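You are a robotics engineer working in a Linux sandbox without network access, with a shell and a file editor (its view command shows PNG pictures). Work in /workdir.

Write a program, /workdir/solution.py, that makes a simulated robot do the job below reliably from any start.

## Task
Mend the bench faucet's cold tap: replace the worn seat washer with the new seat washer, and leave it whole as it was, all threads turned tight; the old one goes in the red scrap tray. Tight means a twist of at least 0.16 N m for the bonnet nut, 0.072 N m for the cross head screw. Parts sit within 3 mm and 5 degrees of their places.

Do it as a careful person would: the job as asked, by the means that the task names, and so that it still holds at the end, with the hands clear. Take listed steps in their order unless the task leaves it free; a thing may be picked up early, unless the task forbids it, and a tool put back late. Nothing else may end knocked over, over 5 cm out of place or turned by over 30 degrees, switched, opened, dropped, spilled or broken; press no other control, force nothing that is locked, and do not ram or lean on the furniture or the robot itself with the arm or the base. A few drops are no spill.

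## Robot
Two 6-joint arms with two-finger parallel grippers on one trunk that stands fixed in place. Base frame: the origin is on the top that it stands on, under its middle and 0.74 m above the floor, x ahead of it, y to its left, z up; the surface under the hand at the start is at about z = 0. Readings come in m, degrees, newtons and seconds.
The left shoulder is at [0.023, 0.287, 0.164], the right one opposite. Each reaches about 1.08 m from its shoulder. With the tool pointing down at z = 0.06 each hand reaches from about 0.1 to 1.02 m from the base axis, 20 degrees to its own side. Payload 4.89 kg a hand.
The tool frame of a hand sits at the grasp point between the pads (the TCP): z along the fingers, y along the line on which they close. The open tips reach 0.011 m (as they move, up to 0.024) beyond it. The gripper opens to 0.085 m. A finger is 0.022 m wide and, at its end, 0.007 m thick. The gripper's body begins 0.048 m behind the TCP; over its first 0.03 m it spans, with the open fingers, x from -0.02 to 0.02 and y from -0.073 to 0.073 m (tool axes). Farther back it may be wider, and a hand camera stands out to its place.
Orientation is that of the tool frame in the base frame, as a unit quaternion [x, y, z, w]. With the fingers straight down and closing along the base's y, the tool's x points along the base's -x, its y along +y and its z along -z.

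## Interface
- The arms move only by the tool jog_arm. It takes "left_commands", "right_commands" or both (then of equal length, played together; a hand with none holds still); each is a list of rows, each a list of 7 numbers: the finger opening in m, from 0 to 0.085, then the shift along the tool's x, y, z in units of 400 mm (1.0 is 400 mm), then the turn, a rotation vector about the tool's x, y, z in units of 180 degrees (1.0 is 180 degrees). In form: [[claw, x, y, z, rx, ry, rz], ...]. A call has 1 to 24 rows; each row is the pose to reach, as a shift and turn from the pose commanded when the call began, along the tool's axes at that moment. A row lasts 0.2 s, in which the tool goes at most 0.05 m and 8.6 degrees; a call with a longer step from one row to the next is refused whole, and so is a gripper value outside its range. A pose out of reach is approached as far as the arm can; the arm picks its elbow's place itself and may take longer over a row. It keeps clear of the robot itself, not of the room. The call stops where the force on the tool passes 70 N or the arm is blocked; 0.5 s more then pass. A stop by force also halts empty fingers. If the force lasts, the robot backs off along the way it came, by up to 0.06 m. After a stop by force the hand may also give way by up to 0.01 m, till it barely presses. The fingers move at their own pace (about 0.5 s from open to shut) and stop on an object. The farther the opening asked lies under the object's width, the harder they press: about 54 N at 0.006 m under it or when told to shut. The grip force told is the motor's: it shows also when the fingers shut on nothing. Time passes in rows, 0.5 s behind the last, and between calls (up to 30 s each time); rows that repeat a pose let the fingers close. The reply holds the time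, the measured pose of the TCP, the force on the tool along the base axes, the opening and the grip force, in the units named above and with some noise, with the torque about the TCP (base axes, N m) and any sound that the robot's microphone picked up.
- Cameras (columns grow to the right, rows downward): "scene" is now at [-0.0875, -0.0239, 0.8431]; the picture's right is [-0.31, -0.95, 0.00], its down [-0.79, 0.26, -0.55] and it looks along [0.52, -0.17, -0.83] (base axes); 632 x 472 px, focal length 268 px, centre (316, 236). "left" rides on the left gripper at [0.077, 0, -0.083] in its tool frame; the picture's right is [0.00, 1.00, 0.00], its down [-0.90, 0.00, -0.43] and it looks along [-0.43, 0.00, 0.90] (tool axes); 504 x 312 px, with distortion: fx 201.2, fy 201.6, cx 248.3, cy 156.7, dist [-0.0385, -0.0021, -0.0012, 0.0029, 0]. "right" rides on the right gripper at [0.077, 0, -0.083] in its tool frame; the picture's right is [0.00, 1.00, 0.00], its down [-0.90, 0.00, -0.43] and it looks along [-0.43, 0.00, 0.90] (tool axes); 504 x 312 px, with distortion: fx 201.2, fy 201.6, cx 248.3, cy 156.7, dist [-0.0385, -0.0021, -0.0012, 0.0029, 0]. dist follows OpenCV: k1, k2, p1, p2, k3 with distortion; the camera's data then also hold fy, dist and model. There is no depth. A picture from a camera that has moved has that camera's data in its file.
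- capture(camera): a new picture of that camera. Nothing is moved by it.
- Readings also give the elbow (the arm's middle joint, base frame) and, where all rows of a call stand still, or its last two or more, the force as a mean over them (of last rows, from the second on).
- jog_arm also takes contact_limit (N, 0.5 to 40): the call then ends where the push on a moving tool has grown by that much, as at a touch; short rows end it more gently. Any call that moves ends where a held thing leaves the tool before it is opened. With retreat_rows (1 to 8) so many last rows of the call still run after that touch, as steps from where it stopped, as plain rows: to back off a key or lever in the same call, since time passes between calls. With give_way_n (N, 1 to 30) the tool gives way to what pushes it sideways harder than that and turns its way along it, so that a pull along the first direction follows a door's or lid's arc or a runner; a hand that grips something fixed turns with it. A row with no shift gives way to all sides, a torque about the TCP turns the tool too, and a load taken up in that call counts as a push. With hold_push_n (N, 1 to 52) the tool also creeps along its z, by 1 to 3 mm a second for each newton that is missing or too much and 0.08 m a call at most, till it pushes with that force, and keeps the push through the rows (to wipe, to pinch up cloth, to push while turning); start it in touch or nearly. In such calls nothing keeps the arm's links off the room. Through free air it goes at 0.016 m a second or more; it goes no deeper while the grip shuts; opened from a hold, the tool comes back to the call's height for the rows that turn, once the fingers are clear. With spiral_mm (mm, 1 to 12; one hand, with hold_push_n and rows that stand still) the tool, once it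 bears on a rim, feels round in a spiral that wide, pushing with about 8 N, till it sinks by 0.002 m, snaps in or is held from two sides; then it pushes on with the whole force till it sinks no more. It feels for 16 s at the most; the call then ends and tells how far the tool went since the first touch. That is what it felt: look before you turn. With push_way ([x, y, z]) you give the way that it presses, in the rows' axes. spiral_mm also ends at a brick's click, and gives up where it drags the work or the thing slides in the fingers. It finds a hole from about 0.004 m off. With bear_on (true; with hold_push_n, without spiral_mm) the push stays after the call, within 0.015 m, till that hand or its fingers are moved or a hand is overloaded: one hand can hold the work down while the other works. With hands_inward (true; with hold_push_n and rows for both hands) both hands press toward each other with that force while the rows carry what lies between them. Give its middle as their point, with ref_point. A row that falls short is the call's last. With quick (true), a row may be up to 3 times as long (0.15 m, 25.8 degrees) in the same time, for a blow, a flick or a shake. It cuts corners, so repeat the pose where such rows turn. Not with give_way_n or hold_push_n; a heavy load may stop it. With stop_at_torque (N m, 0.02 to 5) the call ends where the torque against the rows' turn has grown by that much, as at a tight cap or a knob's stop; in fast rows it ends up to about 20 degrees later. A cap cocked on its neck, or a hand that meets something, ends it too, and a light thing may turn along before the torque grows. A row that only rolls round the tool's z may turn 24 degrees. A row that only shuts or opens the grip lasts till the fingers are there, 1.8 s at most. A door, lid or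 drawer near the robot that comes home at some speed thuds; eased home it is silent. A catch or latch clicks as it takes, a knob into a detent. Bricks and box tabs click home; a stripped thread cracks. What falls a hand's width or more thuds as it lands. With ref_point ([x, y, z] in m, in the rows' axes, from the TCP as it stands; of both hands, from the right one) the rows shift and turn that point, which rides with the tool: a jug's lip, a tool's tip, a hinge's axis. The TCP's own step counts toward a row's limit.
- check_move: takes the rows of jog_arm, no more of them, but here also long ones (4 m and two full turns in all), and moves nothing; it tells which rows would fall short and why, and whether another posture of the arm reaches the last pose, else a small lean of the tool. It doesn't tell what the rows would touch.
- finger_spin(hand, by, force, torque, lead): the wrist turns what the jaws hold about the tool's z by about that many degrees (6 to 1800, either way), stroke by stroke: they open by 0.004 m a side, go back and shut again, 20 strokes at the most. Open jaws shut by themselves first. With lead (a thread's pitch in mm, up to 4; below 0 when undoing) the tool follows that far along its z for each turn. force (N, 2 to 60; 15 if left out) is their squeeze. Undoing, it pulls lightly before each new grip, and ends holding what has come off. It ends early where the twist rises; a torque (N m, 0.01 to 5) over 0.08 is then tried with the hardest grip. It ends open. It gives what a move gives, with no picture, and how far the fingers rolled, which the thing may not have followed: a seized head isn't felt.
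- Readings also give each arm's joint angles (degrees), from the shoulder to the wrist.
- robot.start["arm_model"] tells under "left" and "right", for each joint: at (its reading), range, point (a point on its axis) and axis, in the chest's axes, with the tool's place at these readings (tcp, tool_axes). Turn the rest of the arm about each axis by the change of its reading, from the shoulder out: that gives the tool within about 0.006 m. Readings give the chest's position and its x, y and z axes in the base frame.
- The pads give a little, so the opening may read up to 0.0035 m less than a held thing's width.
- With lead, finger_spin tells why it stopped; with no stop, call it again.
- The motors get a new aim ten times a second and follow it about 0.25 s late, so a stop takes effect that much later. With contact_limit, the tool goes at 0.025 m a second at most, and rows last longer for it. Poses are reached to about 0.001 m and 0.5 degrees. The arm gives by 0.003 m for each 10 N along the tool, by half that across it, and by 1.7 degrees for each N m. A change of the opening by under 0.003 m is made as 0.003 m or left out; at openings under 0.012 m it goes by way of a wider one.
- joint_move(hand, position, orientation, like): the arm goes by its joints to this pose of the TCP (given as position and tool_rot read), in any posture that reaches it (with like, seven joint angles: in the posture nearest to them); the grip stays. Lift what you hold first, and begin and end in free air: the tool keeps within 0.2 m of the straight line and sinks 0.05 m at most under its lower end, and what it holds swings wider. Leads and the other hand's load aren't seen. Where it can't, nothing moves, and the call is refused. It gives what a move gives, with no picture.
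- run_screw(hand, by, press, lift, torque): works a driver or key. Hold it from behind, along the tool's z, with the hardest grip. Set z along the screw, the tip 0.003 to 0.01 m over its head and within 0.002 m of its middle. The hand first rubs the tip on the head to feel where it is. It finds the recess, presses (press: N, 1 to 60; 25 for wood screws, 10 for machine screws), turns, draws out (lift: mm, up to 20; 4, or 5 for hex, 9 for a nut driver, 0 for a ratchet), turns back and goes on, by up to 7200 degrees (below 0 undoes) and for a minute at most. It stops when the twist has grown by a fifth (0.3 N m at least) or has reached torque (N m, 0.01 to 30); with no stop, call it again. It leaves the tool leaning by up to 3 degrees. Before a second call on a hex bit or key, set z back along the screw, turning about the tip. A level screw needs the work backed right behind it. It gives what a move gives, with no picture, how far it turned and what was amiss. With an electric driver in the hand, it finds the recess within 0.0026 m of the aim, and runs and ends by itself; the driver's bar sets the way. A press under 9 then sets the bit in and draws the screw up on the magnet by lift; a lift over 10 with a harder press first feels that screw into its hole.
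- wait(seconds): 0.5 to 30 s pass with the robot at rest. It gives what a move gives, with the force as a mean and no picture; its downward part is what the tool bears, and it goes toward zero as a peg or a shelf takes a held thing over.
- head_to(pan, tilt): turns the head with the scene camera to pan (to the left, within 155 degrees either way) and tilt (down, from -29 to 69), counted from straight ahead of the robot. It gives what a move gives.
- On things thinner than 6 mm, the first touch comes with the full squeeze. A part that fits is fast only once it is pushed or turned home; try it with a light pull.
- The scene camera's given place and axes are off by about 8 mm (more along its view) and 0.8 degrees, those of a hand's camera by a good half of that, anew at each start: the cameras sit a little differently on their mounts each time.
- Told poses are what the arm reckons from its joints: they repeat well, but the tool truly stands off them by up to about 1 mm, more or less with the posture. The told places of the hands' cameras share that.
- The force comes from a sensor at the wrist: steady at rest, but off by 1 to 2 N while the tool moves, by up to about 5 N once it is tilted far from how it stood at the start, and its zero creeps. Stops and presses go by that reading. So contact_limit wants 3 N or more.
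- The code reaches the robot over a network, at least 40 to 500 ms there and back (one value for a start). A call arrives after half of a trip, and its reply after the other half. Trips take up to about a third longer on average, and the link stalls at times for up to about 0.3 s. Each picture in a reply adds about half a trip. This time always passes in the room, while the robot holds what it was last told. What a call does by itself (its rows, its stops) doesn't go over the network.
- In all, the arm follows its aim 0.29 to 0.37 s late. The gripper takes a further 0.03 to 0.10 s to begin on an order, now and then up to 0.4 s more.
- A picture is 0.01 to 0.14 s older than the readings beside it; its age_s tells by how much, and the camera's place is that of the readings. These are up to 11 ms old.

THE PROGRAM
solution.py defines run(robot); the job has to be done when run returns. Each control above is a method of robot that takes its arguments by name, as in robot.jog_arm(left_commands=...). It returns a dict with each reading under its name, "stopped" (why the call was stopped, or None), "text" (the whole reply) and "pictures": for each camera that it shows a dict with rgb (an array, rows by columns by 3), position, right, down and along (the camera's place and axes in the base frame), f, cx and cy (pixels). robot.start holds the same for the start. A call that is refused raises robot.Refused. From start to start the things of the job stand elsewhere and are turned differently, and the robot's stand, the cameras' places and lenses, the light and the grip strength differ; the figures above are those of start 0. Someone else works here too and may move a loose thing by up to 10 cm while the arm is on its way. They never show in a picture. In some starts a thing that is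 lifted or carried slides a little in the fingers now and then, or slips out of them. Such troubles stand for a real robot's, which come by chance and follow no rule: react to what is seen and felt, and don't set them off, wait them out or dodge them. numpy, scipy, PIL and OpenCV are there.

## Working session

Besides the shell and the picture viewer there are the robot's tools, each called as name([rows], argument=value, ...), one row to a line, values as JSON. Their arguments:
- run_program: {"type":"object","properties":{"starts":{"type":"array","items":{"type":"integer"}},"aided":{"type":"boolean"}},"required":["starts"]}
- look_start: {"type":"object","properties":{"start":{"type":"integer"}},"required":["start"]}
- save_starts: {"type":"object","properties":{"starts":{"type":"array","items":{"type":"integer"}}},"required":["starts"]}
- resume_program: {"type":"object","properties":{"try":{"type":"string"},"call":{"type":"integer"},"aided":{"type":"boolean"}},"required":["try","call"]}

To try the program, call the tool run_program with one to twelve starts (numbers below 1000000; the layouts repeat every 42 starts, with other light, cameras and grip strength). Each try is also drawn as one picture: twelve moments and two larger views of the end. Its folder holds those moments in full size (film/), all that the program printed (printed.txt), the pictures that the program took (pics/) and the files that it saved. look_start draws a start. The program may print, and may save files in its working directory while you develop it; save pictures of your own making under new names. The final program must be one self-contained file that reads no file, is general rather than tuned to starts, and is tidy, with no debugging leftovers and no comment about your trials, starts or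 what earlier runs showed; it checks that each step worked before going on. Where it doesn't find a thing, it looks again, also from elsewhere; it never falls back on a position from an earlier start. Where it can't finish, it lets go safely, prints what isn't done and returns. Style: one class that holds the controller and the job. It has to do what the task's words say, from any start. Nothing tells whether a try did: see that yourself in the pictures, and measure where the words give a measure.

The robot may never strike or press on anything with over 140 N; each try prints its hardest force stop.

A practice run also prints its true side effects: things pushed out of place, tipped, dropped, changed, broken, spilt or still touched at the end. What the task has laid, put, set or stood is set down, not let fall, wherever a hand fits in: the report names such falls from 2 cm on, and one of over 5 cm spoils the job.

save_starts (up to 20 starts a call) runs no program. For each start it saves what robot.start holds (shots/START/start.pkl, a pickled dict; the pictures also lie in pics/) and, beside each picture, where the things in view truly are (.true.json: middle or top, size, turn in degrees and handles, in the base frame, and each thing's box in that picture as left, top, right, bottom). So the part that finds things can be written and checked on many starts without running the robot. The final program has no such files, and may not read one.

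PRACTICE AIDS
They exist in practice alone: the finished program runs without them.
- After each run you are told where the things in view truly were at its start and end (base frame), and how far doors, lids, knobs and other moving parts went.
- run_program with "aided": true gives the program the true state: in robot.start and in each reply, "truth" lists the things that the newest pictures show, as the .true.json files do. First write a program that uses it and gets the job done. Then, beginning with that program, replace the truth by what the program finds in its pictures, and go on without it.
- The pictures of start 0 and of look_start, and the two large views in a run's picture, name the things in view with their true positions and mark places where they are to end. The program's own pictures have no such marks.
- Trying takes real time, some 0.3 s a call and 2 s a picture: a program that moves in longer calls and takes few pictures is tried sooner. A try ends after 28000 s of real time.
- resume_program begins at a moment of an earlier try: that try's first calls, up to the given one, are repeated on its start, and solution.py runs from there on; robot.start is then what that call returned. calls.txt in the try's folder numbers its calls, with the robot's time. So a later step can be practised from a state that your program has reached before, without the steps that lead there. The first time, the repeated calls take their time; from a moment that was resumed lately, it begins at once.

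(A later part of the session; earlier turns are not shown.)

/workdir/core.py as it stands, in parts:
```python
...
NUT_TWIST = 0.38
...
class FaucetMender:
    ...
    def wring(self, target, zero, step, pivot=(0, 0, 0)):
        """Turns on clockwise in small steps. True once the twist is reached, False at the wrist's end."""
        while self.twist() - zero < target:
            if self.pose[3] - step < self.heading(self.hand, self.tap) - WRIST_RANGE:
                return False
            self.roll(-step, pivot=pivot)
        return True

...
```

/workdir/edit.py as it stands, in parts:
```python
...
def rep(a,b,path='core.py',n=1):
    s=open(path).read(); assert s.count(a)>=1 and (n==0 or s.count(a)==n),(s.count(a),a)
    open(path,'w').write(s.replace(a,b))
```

```bash
cd /workdir && sed -n 800,1200p core.py
```

```text
    # -------------------------------------------------------------- the driver

    def locate_driver(self, yaw):
        """Two sightings a quarter turn apart: the driver stands where their upright planes cross."""
        self.open_wide()
        for _ in range(4):
            yaws = self.yaws_at(self.driver, yaw + 90, 180, near=yaw)[:1] + [yaw]
            planes = []
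            for look in yaws:
                self.travel(pose_at(self.driver, 0.22, look))
                picture = self.snap()
                middle = self.find_driver(picture, self.driver, 0.15, 0.0005)
                if middle is not None:
                    normal = np.cross(middle - self.camera(picture)[0], UP)[:2]
                    planes.append((normal, normal @ middle[:2], middle))
            if len(planes) < 2:
                self.driver = self.search(self.find_driver, "screwdriver")
            elif max(distance(plane[2], self.driver) for plane in planes) > 0.025:
                self.driver = planes[1][2]
            else:
                self.driver = np.r_[np.linalg.solve([p[0] for p in planes], [p[1] for p in planes]), 0]
                return
        raise RuntimeError("the screwdriver can't be located")

    def take_driver(self):
        """Draws the driver from its stand by two flats of its handle, and notes where its tip is."""
        for _ in range(4):
            yaw = self.yaws_at(self.driver, self.driver_yaw, 60)[0]
            self.locate_driver(yaw)
            self.open_for(DRIVER)
            self.settle(pose_at(self.driver, 0.19, yaw))
            if self.feel(pose_at(self.driver, DRIVER.foot + DRIVER.hang, yaw), force=5):
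                for turn in (0, 20, -20):
                    self.turn_to(yaw + turn)
                    if not self.close_on(DRIVER) or self.reading("finger_gap") < DRIVER.width - 0.0003:
                        break
                    self.open_for(DRIVER)
            if self.held:
                break
            self.open_for(DRIVER)
            self.rise(0.08)
        else:
            raise RuntimeError("the screwdriver can't be gripped")
        gripped = self.measured_pose()
        self.driver_yaw = gripped[3]
        self.feel(shifted(gripped, up=0.05), force=10)
        self.move(shifted(gripped, up=0.11))
        hole = self.find_stand_hole(gripped)
        if hole is not None:
            self.driver = hole
        self.tip = np.array([(self.driver - gripped[:3]) @ frame(gripped)[:, 0], 0, DRIVER.hang])

    def tip_over(self, place, height, yaw):
        """The upright pose that has the driver's tip at this place and height."""
        return np.r_[np.r_[place[:2], height] - frame((0, 0, 0, yaw, 0)) @ self.tip, yaw, 0]

    def return_driver(self):
        """Slides the driver back into its stand, turned as it was."""
        for radius in (0.0025, 0.005):
            self.travel(self.tip_over(self.driver, STAND_TOP + 0.07, self.driver_yaw))
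            hole = self.find_stand_hole(self.driver)
            if hole is not None:
                self.driver = hole
            for shift in [np.zeros(3), *(radius * unit(self.driver_yaw + np.array([0, 180, 60, 240, 120, 300])))]:
                pose = self.tip_over(self.driver + shift, DRIVER.foot, self.driver_yaw)
                if self.touch_down(pose, STAND_TOP + 0.014 - DRIVER.foot) < 0.02:
                    self.open_for(DRIVER)
                    self.rise(0.07)
                    return
                self.rise(0.008)
        raise RuntimeError("the screwdriver doesn't go into its stand")

    def gauge_tip(self, yaw):
        """Touches the handle's top with the tip, which tells how far the driver has slid in the fingers."""
        slid = self.touch_down(self.tip_over(self.tap + 0.0135 * unit(yaw + 90), HANDLE_TOP, yaw), 0.02, 0.008)
        if slid < -0.007:
            raise RuntimeError("the driver's tip doesn't meet the handle")
        self.tip[2] += slid
        self.rise(0.018)
        return slid

    def screw_stroke(self, start, turn, level, **options):
        """Sets the tip on the screw at a yaw and turns it. True if the tip has ended in the recess."""
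        self.settle(self.tip_over(self.tap, level + 0.012, start))
        self.follow(shifted(self.pose, up=-0.0145), step=0.004)
        if self.height() - self.tip[2] > level + 0.004:
            return False
        rise = SCREW_PITCH * turn / 360
        self.roll(turn, up=rise, pivot=self.tip, **options)
        tip = self.reading("position") + self.measured_axes() @ self.tip
        engaged = tip[2] < level + rise + 0.0015
        if engaged:
            self.tip[:2] += 0.7 * ((self.tap - tip) * [1, 1, 0] @ self.measured_axes())[:2]
        return engaged

    def lift_tip(self):
        self.follow(shifted(self.pose, up=self.height() + 0.012 - self.pose[2]), step=0.005)

    def screw_strokes(self, sense, level, **options):
        """Turns the screw stroke after stroke, feeling for the recess; gives its height after each."""
        start = self.heading(self.hand, self.tap) - sense * (WRIST_RANGE - 10)
        self.travel(self.tip_over(self.tap, FAUCET_TOP + 0.03, start))
        self.gauge_tip(start)
        trials = [(0, 0), (1, 0), (-1, 0), (0, 1), (0, -1), (2, 0), (-2, 0), (1, 1), (-1, -1), (1, -1), (-1, 1),
                  (3, 0), (-3, 0), (2, 1), (-2, -1), (2, -1), (-2, 1)]
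        misses, guess = 0, self.tip[:2].copy()
        for _ in range(45):
            engaged = self.screw_stroke(start, 270 * sense, level, **options)
            if engaged:
                level = self.height() - self.tip[2]
                misses, guess = 0, self.tip[:2].copy()
                yield level
            self.lift_tip()
            self.roll(start - self.pose[3], pivot=self.tip)
            if not engaged and self.gauge_tip(start) < 0.001:
                misses += 1
                self.tip[:2] = guess + 0.0015 * np.array(trials[misses % len(trials)])
                if misses == len(trials):
                    break
        raise RuntimeError("the driver doesn't get hold of the screw")

    def twist(self):
        """Torque about the vertical; positive where the hand turns clockwise against something."""
        return self.reading("torque")[2]

    def wring(self, target, zero, step, pivot=(0, 0, 0)):
        """Turns on clockwise in small steps. True once the twist is reached, False at the wrist's end."""
        while self.twist() - zero < target:
            if self.pose[3] - step < self.heading(self.hand, self.tap) - WRIST_RANGE:
                return False
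            self.roll(-step, pivot=pivot)
        return True

    # ----------------------------------------------------------------- the job

    def survey(self):
        """Looks the bench over with both hands and chooses the arm that has most room for the work."""
        pictures = []
        for hand in sorted(SIDE, key=lambda hand: SIDE[hand] * self.reading("position", hand)[1]):
            self.control(hand)
            self.move(np.array(LOOKOUT[hand], float))
        for hand in ("right", "left"):
            self.control(hand)
            pictures.append(self.snap())

        def locate(find, what, hand):
            self.control(hand)
            sightings = map(find, pictures if hand == "right" else pictures[::-1])
            found = next((seen for seen in sightings if seen is not None), None)
            return self.search(find, what) if found is None else found

        self.note_taps(*locate(self.find_caps, "faucet", "right"))
        self.tray = locate(self.find_tray, "scrap tray", "right")
        self.driver = locate(self.find_driver, "screwdriver", "left")
        self.map_room(pictures)
        self.washer = locate(self.find_washer, "new washer", "left")
        view = self.plan_view(pictures[1], self.driver, BOARD_TOP, 0.3, 0.003)
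        boards = [blob for blob in self.blobs(view, view["wood"], 0.15) if distance(blob.centre, self.driver) < 0.12]
        self.driver_yaw = boards[0].angle + 90 if boards else 0.0

        def merit(hand):
            places = np.linspace(self.tap[:2], self.driver[:2], 6)
            poses = [pose_at(place, z, self.heading(hand, place)) for place in places for z in (0.2, 0.29)]
            at_tray = self.tray_pose(hand)
            return min(0.07, self.clearance(hand, poses).min()) - (0.035 if at_tray is None else at_tray[4] / 1500)

        self.worker = max(SIDE, key=merit)
        self.control(self.worker)
        first = self.plan_washer_grip()[0]
        self.control(OTHER[first])
        self.use(first)

    def lay_washer_ready(self):
        self.take_washer()
        self.open_for(NEW_WASHER)
        self.washer = self.washer._replace(centre=np.r_[self.pose[:2], self.washer.centre[2]])
        self.rise(0.05)

    def find_axis(self):
        """Grips the handle from two sides, which centres the hand on it."""
        self.use(self.worker)
        square = self.yaws_at(self.tap, self.tap_yaw, 180)[0]
        for turn in (30, -30):
            self.grip_at_tap(HANDLE, square + turn)
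            self.note_axis()
            self.open_for(HANDLE)
            self.rise(0.06)

    def take_off(self, part):
        self.grip_at_tap(part, self.yaws_at(self.tap, self.tap_yaw, 180)[0])
        if not self.pull_free(28):
            raise RuntimeError(f"the {part.name} doesn't come off")
        self.park()

    def take_off_handle(self):
        """Undoes the screw, which stays in the handle, and lifts both off."""
        level = SCREW_TIGHT
        for _ in range(3):
            self.take_driver()
            levels = []
            for level in self.screw_strokes(1, level):
                levels.append(level)
                if level > SCREW_TIGHT + SCREW_TRAVEL - 0.0012 and len(levels) > 2 and level < levels[-3] + 0.0006:
                    break
            self.lift_tip()
            self.return_driver()
            self.grip_at_tap(HANDLE, self.yaws_at(self.tap, self.tap_yaw, 180)[0])
            if self.pull_free(22):
                return self.park()
            self.open_for(HANDLE)
        raise RuntimeError("the handle doesn't come off")

    def regrip_nut(self, yaw):
        height = self.height()
        self.open_for(NUT)
        self.turn_to(yaw)
        self.settle(pose_at(self.tap, height, yaw))
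        if not self.close_on(NUT):
            raise RuntimeError("the bonnet nut is not on the tap")
        self.note_axis()

    def take_off_nut(self):
        start = min(self.yaws_at(self.tap, self.tap_yaw + 90, 60))
        self.grip_at_tap(NUT, start)
        for _ in range(10):
            self.roll(240, up=NUT_PITCH * 240 / 360 + 0.0005)
            self.note_axis()
            if self.height() > NUT.foot + NUT.hang + 0.003 and self.pull_free(10):
                return self.park()
            self.regrip_nut(start)
        raise RuntimeError("the bonnet nut doesn't come off")

    def scrap_worn_washer(self):
        if self.tray_pose(self.worker) is None:
            self.use(OTHER[self.worker])
        self.grip_at_tap(WORN_WASHER, self.yaws_at(self.tap, self.tap_yaw, 180)[0])
        if not self.pull_free(15):
            raise RuntimeError("the worn washer doesn't come out")
        steady = False
        for _ in range(5):
            pose = self.tray_pose(self.hand)
            if pose is None:
                break
            if steady:
                self.set_down(pose)
                return
            self.travel(shifted(pose, up=0.18))
            before = self.tray.centre
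            self.tray = self.find_tray(self.snap()) or self.search(self.find_tray, "scrap tray")
            steady = distance(before, self.tray.centre) < 0.02
        raise RuntimeError("the scrap tray is out of reach")

    def tray_pose(self, hand):
        """The most upright pose that has a held washer on the tray's floor, well inside its rim."""
        inside = [self.tray.centre + along * unit(self.tray.angle) + across * unit(self.tray.angle + 90)
                  for along, across in ((0, 0), (0.025, 0), (-0.025, 0), (0, 0.015), (0, -0.015))]
        for lean in (0, 12, 24):
            for place in inside:
                height = 0.008 + FINGER_HALF_WIDTH * np.sin(np.radians(lean))
                poses = np.array([shifted(pose_at(place, height, yaw, lean), back=FINGER_REACH)
                                  for yaw in self.heading(hand, place) + np.arange(-140, 141, 20)])
                clearance = np.minimum(self.clearance(hand, poses), self.clearance(hand, poses + [0, 0, 0.18, 0, 0]))
                if clearance.max() > MARGIN:
                    return poses[np.argmax(np.minimum(clearance, 0.05) - abs(np.arange(15) - 7) * 1e-4)]
        return None

    def refit(self, part):
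        self.use(self.worker)
        self.pick_up(part)
        self.rise(0.03)
        yaw = self.fitted_yaw.get(part, self.yaws_at(self.tap, self.tap_yaw, 180)[0])
        for _ in range(3):
            self.lower_onto_tap(part, yaw)
            if self.press_home(part):
                return
            self.grip_at_tap(part, yaw)
            self.pull_free(28)
        raise RuntimeError(f"the {part.name} doesn't go home")

    def refit_nut(self):
        self.pick_up(NUT)
        self.rise(0.03)
        start = self.heading(self.hand, self.tap) + WRIST_RANGE - 10
        self.lower_onto_tap(NUT, start)
        for _ in range(12):
            zero = self.twist()
            self.follow(shifted(self.pose, up=-0.0012), step=0.002)
            if not self.roll(-240, up=-NUT_PITCH * 240 / 360, stop_at_torque=0.2) or self.twist() - zero > 0.12:
                if self.wring(NUT_TWIST, zero, 8):
                    break
            self.note_axis()
            self.relax()
            self.regrip_nut(self.yaws_at(self.tap, self.pose[3], 60, near=start)[0])
        else:
            raise RuntimeError("the bonnet nut doesn't get tight")
        self.relax()
        if not self.press_home(NUT):
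            raise RuntimeError("the bonnet nut has jammed before it was down")

    def tighten_screw(self):
        self.take_driver()
        zero = self.twist()
        for level in self.screw_strokes(-1, SCREW_TIGHT + SCREW_TRAVEL + 0.0005, stop_at_torque=0.1):
            if level < SCREW_TIGHT + 0.0015 and (self.readings["stopped"] or self.twist() - zero > 0.06):
                self.bear(9)
                if self.wring(SCREW_TWIST, zero, 12, pivot=self.tip):
                    break
        self.relax()
        self.lift_tip()
        self.return_driver()

    def clear_hand(self):
        self.open_wide()
        self.travel(np.array(LOOKOUT[self.hand], float))

    def let_go_safely(self):
        """Puts down whatever is still held and lifts the hand clear."""
        try:
            if self.held is DRIVER:
                self.return_driver()
            elif self.held and self.pull_free(8):
                self.park()
            self.held = None
            self.set_fingers(min(OPEN, self.reading("finger_gap") + 0.012))
            self.feel(shifted(self.pose, up=max(0.0, 0.21 - self.pose[2])), force=10)
        except (RuntimeError, self.robot.Refused) as trouble:
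            print("Could not clear the hand:", trouble)

    def work(self):
        try:
            while self.todo:
                _, step, arguments = self.todo[0]
                getattr(self, step)(*arguments)
                self.todo.pop(0)
            print("The cold tap has its new washer and is whole again.")
        except (RuntimeError, self.robot.Refused) as trouble:
            print(f"Stopped: {trouble}. Not done: {'; '.join(step[0] for step in self.todo)}.")
            self.let_go_safely()


def run(robot):
    FaucetMender(robot).work()
```

```bash
cd /workdir && cat dev.py build.py edit.py && ls runs | tail -20 && grep -n "wring\|roll\|== call" runs/033_start2/x_log.txt | tail -60
```

```text
# ======================================================================= dev harness
import pickle, os, traceback, time as _time
RESUME = @RESUME@


class Spy:
    """Logs every call and what the truth shows."""
    def __init__(s, robot):
        s.robot, s.start, s.Refused = robot, robot.start, robot.Refused
        s.n, s.job, s.true, s.inhand = 0, None, {}, None
        s.log = open("x_log.txt", "w")
        s.watch(robot.start)
    def say(s, *a):
        print(*a); print(*a, file=s.log, flush=True)
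    def watch(s, reply):
        j = s.job
        for o in reply.get("truth") or []:
            if "centre" not in o: continue
            c = np.array(o["centre"]); old = s.true.get(o["name"]); s.true[o["name"]] = o
            if j is None or f"{j.hand}_position" not in reply and old is None: continue
            r = reply if f"{j.hand}_position" in reply else j.readings
            R = Rotation.from_quat(r[f"{j.hand}_tool_rot"]).as_matrix()
            rel = R.T @ (c - r[f"{j.hand}_position"])
            near = np.hypot(*rel[:2]) < 0.016 and 0 < rel[2] < 0.115
            if old is not None and not near and (np.linalg.norm(c - old["centre"]) > 0.0035 or abs(o.get("tilt", 0) - old.get("tilt", 0)) > 10):
                if o["name"] in ("bench faucet", "faucet parts board", "red scrap tray", "red shop towel", "faucet leaflet") or np.linalg.norm(c - old["centre"]) > 0.008:
                    print("   ~moved", s.n, o["name"], old["centre"], "->", o["centre"], "yaw", old.get("yaw"), o.get("yaw"), "tilt", o.get("tilt"), file=s.log, flush=True)
            if near and j.held and j.held.name.split()[-1] in o["name"] and (j.held.name[:3] in o["name"] or "washer" not in o["name"]):
                now = (o["name"], rel, o.get("tilt"))
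                if s.inhand is None or s.inhand[0] != now[0] or np.linalg.norm(s.inhand[1] - rel) > 0.0019 or abs(s.inhand[2] - now[2]) > 2:
                    print("   ~held", s.n, o["name"], (rel * 1000).round(1), "tilt", o.get("tilt"), "(SLID)" if s.inhand and s.inhand[0] == now[0] else "", file=s.log, flush=True)
                    s.inhand = now
        if j is not None and not j.held: s.inhand = None
    def __getattr__(s, name):
        f = getattr(s.robot, name)
        def call(**k):
            reply = f(**k); s.n += 1
            j = s.job; h = j.hand
            who = "<".join(x.name for x in traceback.extract_stack()[:-1][::-1] if x.name not in ("jog", "follow", "work", "run", "<module>") and not x.name.startswith(("_run", "run_", "<")))
            if f"{h}_position" in reply:
                old = j.readings; j.readings = reply; p = j.measured_pose(); j.readings = old
                print("%3d %6.1f %s %7.1f %7.1f %6.1f %6.1f %5.1f F %5.1f %5.1f %5.1f Tz %5.2f g %4.1f %2.0fN %s %s %s" % (s.n, reply["time_s"], h[0], *(p[:3] * 1000), *p[3:], *reply[h + "_force"], reply[h + "_torque"][2], reply[h + "_finger_gap"] * 1000, reply[h + "_gripper_force"], who[:60], reply.get("heard") or "", "STOP" if reply["stopped"] else ""), file=s.log, flush=True)
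                st = reply["stopped"] or ""
                if st and "changed by as much" not in st and "torque" not in st: s.say("   !!", s.n, st[:200])
                if "out of reach" in reply["text"]: s.say("   !!", s.n, [l for l in reply["text"].split("\n") if "out of reach" in l][0][:200])
            else:
                print("%3d %s %s" % (s.n, name, who[:60]), file=s.log, flush=True)
            s.watch(reply)
            return reply
        return call


def run(robot):
    np.set_printoptions(suppress=True, precision=4, linewidth=150)
    spy = Spy(robot)
    job = FaucetMender(spy)
    if RESUME:
        saved = pickle.load(open(RESUME, "rb")); spy.n = saved.pop("n"); spy.true = saved.pop("true")
        parts = {p.name: p for p in globals().values() if isinstance(p, Part)}
        for k in ("parked", "fitted_yaw"): saved[k] = {parts[n]: v for n, v in saved[k].items()}
        for k in ("washer", "tray"): saved[k] = saved[k] and Blob(*saved[k])
        saved["held"] = parts.get(saved["held"]); saved["todo"] = job.todo[-saved["todo"]:]
        job.__dict__.update(saved); job.resync()
    spy.job = job

    class Todo(list):
        def pop(t, i):
            done = list.pop(t, i)
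            T = lambda n: np.array(spy.true[n]["centre"]) if n in spy.true else np.full(3, np.nan)
            note = ""
            if done[1] in ("survey", "find_axis", "take_off_nut", "refit_nut"):
                note = "worker %s tap-true %s" % (job.worker, ((job.tap - T("fluted cold handle" if done[1] in ("survey", "find_axis") else "cold stem cartridge"))[:2] * 1000).round(1))
            if done[1] in ("take_off_handle", "tighten_screw"): note = "tip %s" % (job.tip * 1000).round(1)
            spy.say("== call %d t %.0f done: %s %s" % (spy.n, job.readings["time_s"], done[0], note))
            d = {k: v for k, v in job.__dict__.items() if k not in ("robot", "readings")}
            for k in ("parked", "fitted_yaw"): d[k] = {p.name: v for p, v in d[k].items()}
            for k in ("washer", "tray"): d[k] = d[k] and tuple(d[k])
            d.update(held=job.held and job.held.name, todo=len(t), n=spy.n, true=spy.true)
            pickle.dump(d, open("x_ck%d.pkl" % spy.n, "wb"))
    job.todo = Todo(job.todo)
    @HOOK@
    job.work()
import sys
core=open('core.py').read()
if len(sys.argv)>1 and sys.argv[1]=='final': open('solution.py','w').write(core)
else:
    res=repr('/workdir/'+sys.argv[1]) if len(sys.argv)>1 and sys.argv[1]!='-' else 'None'
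    hook=open(sys.argv[2]).read().strip().replace('\n','\n    ') if len(sys.argv)>2 else 'pass'
    open('solution.py','w').write(core+open('dev.py').read().replace('@RESUME@',res).replace('@HOOK@',hook))
import re
def swap(name,new,path='core.py'):
    "replace a method (with its decorator) by new text"
    s=open(path).read()
    m=re.search(r'^(    @staticmethod\n)?    def %s\(.*?(?=^    (?:def |@|# ---)|^def |\Z)'%name,s,re.S|re.M)
    assert m,name
    tail='\n\n' if s[m.end():].startswith('def ') else '\n'
    open(path,'w').write(s[:m.start()]+(new.strip('\n')+'\n'+tail if new.strip() else '')+s[m.end():])
def rep(a,b,path='core.py',n=1):
    s=open(path).read(); assert s.count(a)>=1 and (n==0 or s.count(a)==n),(s.count(a),a)
    open(path,'w').write(s.replace(a,b))
027_start37
027_start38
027_start39
027_start40
027_start41
028_start0
028_start2
028_start30
028_start4
029_start0
030_start0
030_start2
030_start30
030_start4
031_start0
031_start2
031_start30
031_start4
032_start2
033_start2
11:206  369.0 r   309.7  -151.5  119.3  120.1   0.1 F  -0.4  -0.4  -1.1 Tz  0.05 g 28.1 54N roll<take_off_nut  
14:208  374.8 r   309.8  -151.6  120.0 -119.9   0.1 F  -1.0  -0.3  -0.4 Tz  0.02 g 43.3  0N roll<turn_to<regrip_nut<take_off_nut  
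17:211  380.8 r   309.7  -152.3  120.5  120.2   0.0 F   0.1   0.1  -4.1 Tz  0.06 g 28.1 54N roll<take_off_nut  
20:213  385.7 r   310.0  -152.2  120.9 -119.8  -0.1 F  -0.6  -0.1   0.1 Tz  0.00 g 42.9  0N roll<turn_to<regrip_nut<take_off_nut  
23:216  391.7 r   309.3  -151.8  122.4  120.1  -0.1 F  -0.9  -1.1  -0.8 Tz  0.04 g 28.1 53N roll<take_off_nut  
28:220  399.6 r   309.5  -151.7  122.2 -120.0  -0.2 F  -0.6  -0.4  -0.1 Tz  0.02 g 42.9  0N roll<turn_to<regrip_nut<take_off_nut  
31:223  405.9 r   309.7  -152.0  124.2  119.9  -0.2 F   0.1  -0.6  -0.1 Tz  0.04 g 28.1 54N roll<take_off_nut  
36:227  414.0 r   309.9  -152.1  124.3 -120.0   0.1 F  -0.3  -0.8  -1.0 Tz  0.01 g 42.9  0N roll<turn_to<regrip_nut<take_off_nut  
39:230  420.0 r   309.9  -152.0  125.7  120.3   0.1 F   0.0  -0.7  -0.5 Tz  0.00 g 28.1 53N roll<take_off_nut  
49:== call 238 t 436 done: take off the bonnet nut worker right tap-true [nan nan]
65:== call 253 t 467 done: pull the cartridge 
80:268  495.1 r   324.7  -402.6  212.6  -26.2  -0.1 F  -0.3   0.1  -0.5 Tz  0.00 g 11.8 24N roll<turn_to<travel<set_down<scrap_worn_washer  
86:== call 272 t 502 done: put the worn washer in the scrap tray 
96:282  519.9 r   169.0  -190.7   25.8 -120.2   0.0 F  -0.1  -0.5   0.0 Tz  0.02 g 29.2  0N roll<turn_to<take_washer<pick_up<refit  
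100:286  526.2 r   168.7  -190.5   27.5  -29.8   0.0 F  -0.5  -0.3  -0.5 Tz  0.02 g 28.9  0N roll<turn_to<take_washer<pick_up<refit  
119:== call 303 t 554 done: fit the new washer 
150:== call 333 t 601 done: fit the cartridge 
169:351  632.8 r   309.0  -151.7  122.1  -61.4   0.1 F  -3.9  -0.1   3.0 Tz  0.04 g 28.1 54N roll<refit_nut  
172:354  638.9 r   309.0  -151.5  121.9  178.2   0.0 F  -0.5  -0.4  -0.8 Tz -0.01 g 42.9  0N roll<turn_to<regrip_nut<refit_nut  
180:361  649.1 r   309.3  -152.0  121.0  -61.7   0.2 F  -1.3  -1.5   2.6 Tz  0.03 g 28.1 53N roll<refit_nut  
183:364  655.3 r   309.2  -151.9  121.5  178.1   0.1 F  -0.3  -1.0  -0.7 Tz -0.01 g 43.3  0N roll<turn_to<regrip_nut<refit_nut  
188:368  662.4 r   309.3  -152.0  120.5  -61.8  -0.1 F  -1.7  -1.4   5.5 Tz  0.04 g 28.1 54N roll<refit_nut  
191:371  668.9 r   309.2  -151.7  120.4  178.1   0.0 F  -0.3  -0.3  -0.2 Tz  0.00 g 43.3  0N roll<turn_to<regrip_nut<refit_nut  
196:375  676.0 r   309.4  -152.1  119.5  -62.1   0.0 F  -0.6  -1.0   2.9 Tz  0.03 g 28.1 54N roll<refit_nut  
199:378  682.0 r   309.6  -152.0  119.2  177.8   0.2 F  -0.5  -0.6  -0.5 Tz  0.02 g 42.9  0N roll<turn_to<regrip_nut<refit_nut  
204:382  687.8 r   309.5  -151.7  119.1   62.7  -0.0 F   1.6   1.2   0.0 Tz -0.27 g 28.1 54N roll<refit_nut  STOP
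205:383  689.1 r   309.4  -151.9  119.1   56.3  -0.1 F   2.2   2.9  -0.7 Tz  0.87 g 28.1 53N roll<wring<refit_nut  
214:== call 391 t 700 done: fit and tighten the bonnet nut worker right tap-true [-140.6  127.9]
237:== call 412 t 736 done: fit the handle 
241:416  743.4 r   349.7   209.9  219.7   81.1   0.0 F  -0.3  -0.7  -0.8 Tz  0.02 g 84.7  0N roll<turn_to<travel<locate_driver<take_driver<tighten_screw  
259:433  774.0 r   309.2  -152.9  248.7  -91.8  -0.0 F  -0.6  -0.8   3.2 Tz  0.01 g 25.9 54N roll<screw_stroke<screw_strokes<tighten_screw  
261:435  779.0 r   308.6  -152.0  260.1  178.5  -0.1 F   0.0  -0.6  -0.8 Tz  0.01 g 25.9 53N roll<screw_strokes<tighten_screw  
265:439  786.3 r   309.2  -152.7  248.4  -91.1  -0.1 F  -1.4  -1.8   7.9 Tz  0.00 g 25.9 53N roll<screw_stroke<screw_strokes<tighten_screw  
267:441  791.3 r   308.4  -151.9  260.2  178.6   0.0 F   0.5  -0.4  -0.7 Tz  0.01 g 25.9 54N roll<screw_strokes<tighten_screw  
270:444  797.6 r   309.0  -152.5  247.8  -91.3  -0.2 F   0.2  -0.5   5.2 Tz  0.02 g 25.9 54N roll<screw_stroke<screw_strokes<tighten_screw  
272:446  802.6 r   308.4  -151.0  259.8  178.6   0.0 F  -0.3  -0.3  -0.8 Tz  0.03 g 25.9 54N roll<screw_strokes<tighten_screw  
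275:449  808.8 r   309.3  -152.5  247.2  -90.9  -0.2 F  -0.2  -0.9   4.9 Tz  0.00 g 25.9 54N roll<screw_stroke<screw_strokes<tighten_screw  
277:451  813.8 r   308.7  -151.7  259.0  178.6  -0.2 F   0.1  -0.5  -0.6 Tz  0.00 g 25.9 54N roll<screw_strokes<tighten_screw  
280:454  820.0 r   309.6  -152.6  246.4  -91.1  -0.2 F  -0.5  -0.9   5.0 Tz  0.02 g 25.9 54N roll<screw_stroke<screw_strokes<tighten_screw  
282:456  825.0 r   308.5  -151.6  259.0  178.6   0.1 F  -0.3  -0.1  -1.2 Tz  0.02 g 25.9 54N roll<screw_strokes<tighten_screw  
285:459  831.2 r   308.9  -152.7  246.0  -91.0  -0.1 F  -2.0  -1.6   5.6 Tz  0.00 g 25.9 53N roll<screw_stroke<screw_strokes<tighten_screw  
287:461  836.1 r   309.2  -151.3  258.1  178.7  -0.1 F   0.3  -0.6  -1.2 Tz -0.01 g 25.9 54N roll<screw_strokes<tighten_screw  
292:465  843.4 r   309.6  -152.7  247.1  -90.9  -0.1 F  -1.7  -0.8  10.4 Tz  0.02 g 25.9 54N roll<screw_stroke<screw_strokes<tighten_screw  
294:467  848.6 r   308.8  -151.5  258.6  178.7   0.2 F   0.0  -0.8  -1.4 Tz  0.01 g 25.9 54N roll<screw_strokes<tighten_screw  
303:476  862.7 r   308.9  -152.6  246.5  -91.1  -0.1 F  -1.0  -0.8   5.6 Tz  0.02 g 25.9 54N roll<screw_stroke<screw_strokes<tighten_screw  
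305:478  867.6 r   308.5  -152.4  258.4  178.9  -0.1 F   0.2   0.0  -1.0 Tz  0.00 g 25.9 54N roll<screw_strokes<tighten_screw  
308:481  871.7 r   308.9  -151.7  246.3  135.0  -0.1 F  -0.3   0.0   0.5 Tz -0.06 g 25.9 54N roll<screw_stroke<screw_strokes<tighten_screw  STOP
310:483  874.2 r   309.4  -151.2  246.5  123.5  -0.1 F  -0.8  -0.6   7.3 Tz  0.10 g 25.9 54N roll<wring<tighten_screw  
311:484  875.5 r   309.5  -151.4  246.5  111.8  -0.2 F  -1.1  -0.5   7.9 Tz  0.15 g 25.9 53N roll<wring<tighten_screw  
312:485  876.8 r   309.7  -151.2  246.5   99.7  -0.0 F  -0.6  -0.5   7.4 Tz  0.19 g 25.9 54N roll<wring<tighten_screw  
324:== call 495 t 894 done: tighten the screw tip [  0.7  -0.1 109.1]
349:== call 519 t 934 done: fit the cap 
352:== call 521 t 938 done: clear the hand 
```

View /workdir/runs/033_start2/film.png

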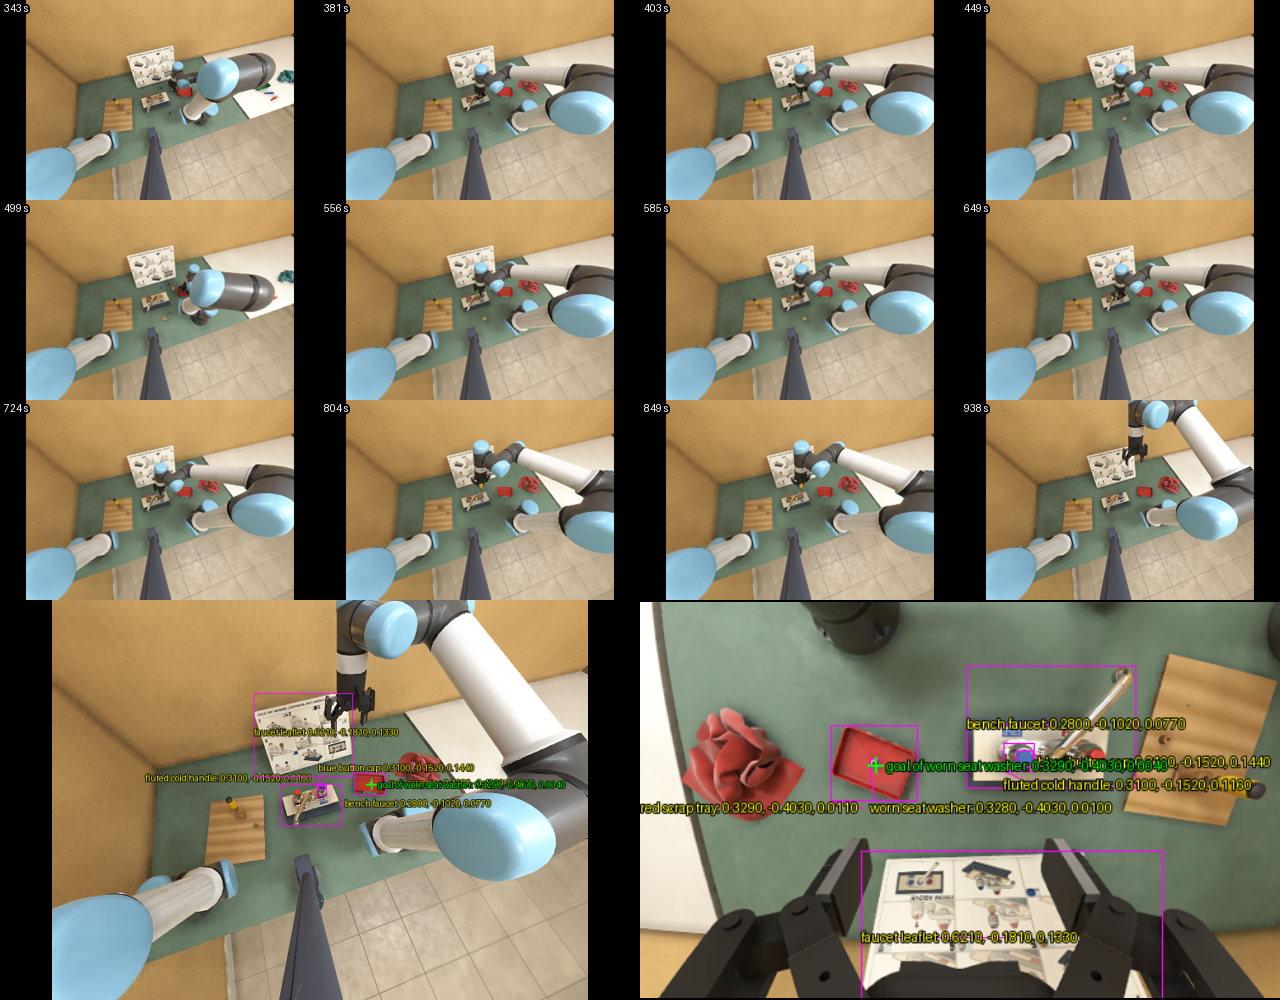

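```bash
cd /workdir && cp core.py old/core_033.py && python - <<'E'
from edit import *
rep("if self.wring(NUT_TWIST, zero, 8):","if self.wring(NUT_TWIST, zero, 2):")
E
python build.py && sed -n 200,215p runs/033_start2/x_log.txt
```

```text
379  683.1 r   309.6  -152.0  119.2  177.8   0.2 F  -0.2  -0.6  -0.5 Tz  0.01 g 42.9  0N move<settle<regrip_nut<refit_nut  
380  684.8 r   309.5  -152.4  120.3  177.8   0.2 F  -0.4  -1.0  -0.2 Tz  0.01 g 28.1 54N set_fingers<close_on<regrip_nut<refit_nut  
381  685.9 r   309.5  -152.4  120.3  177.8   0.2 F  -1.7  -1.8   5.3 Tz  0.00 g 28.1 53N refit_nut  
   ~held 381 bonnet nut [-0.6 -0.3 20.3] tilt 0 
382  687.8 r   309.5  -151.7  119.1   62.7  -0.0 F   1.6   1.2   0.0 Tz -0.27 g 28.1 54N roll<refit_nut  STOP
383  689.1 r   309.4  -151.9  119.1   56.3  -0.1 F   2.2   2.9  -0.7 Tz  0.87 g 28.1 53N roll<wring<refit_nut  
384  690.2 r   309.4  -152.0  119.1   56.4  -0.1 F   2.2   4.4  -0.5 Tz -0.05 g 28.1 54N relax<refit_nut  
385  692.3 r   309.4  -151.9  119.1   56.4  -0.1 F   0.4  -0.4  -0.6 Tz  0.01 g 43.3  0N set_fingers<open_for<press_home<refit_nut  
386  693.7 r   308.6  -153.2  151.1   56.4  -0.1 F   0.3  -0.4  -0.4 Tz  0.00 g 43.3  0N move<press_home<refit_nut  
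387  695.5 r   308.6  -153.2  151.0   56.4  -0.1 F   0.6  -0.6  -0.5 Tz  0.01 g 18.1  0N set_fingers<press_home<refit_nut  
388  696.6 r   308.9  -151.9  151.0   56.4  -0.1 F   0.1  -0.3  -0.1 Tz  0.00 g 18.1  0N move<settle<touch_down<press_home<refit_nut  
389  697.6 r   309.0  -151.9  151.0   56.4   0.1 F   0.2  -0.5  -0.6 Tz -0.01 g 18.1  0N move<settle<touch_down<press_home<refit_nut  
390  699.4 r   310.0  -152.2  136.6   56.4   0.1 F   0.0  -0.2   1.1 Tz  0.04 g 18.1  0N feel<touch_down<press_home<refit_nut  STOP
391  700.5 r   309.6  -152.0  148.1   56.4   0.1 F  -0.1  -0.5  -0.8 Tz  0.01 g 18.1  0N move<rise<press_home<refit_nut  
== call 391 t 700 done: fit and tighten the bonnet nut worker right tap-true [-140.6  127.9]
392  702.2 r   309.5  -152.0  148.1   56.4  -0.1 F  -0.2   0.0  -0.5 Tz  0.01 g 55.1  0N set_fingers<open_for<pick_up<refit  
```

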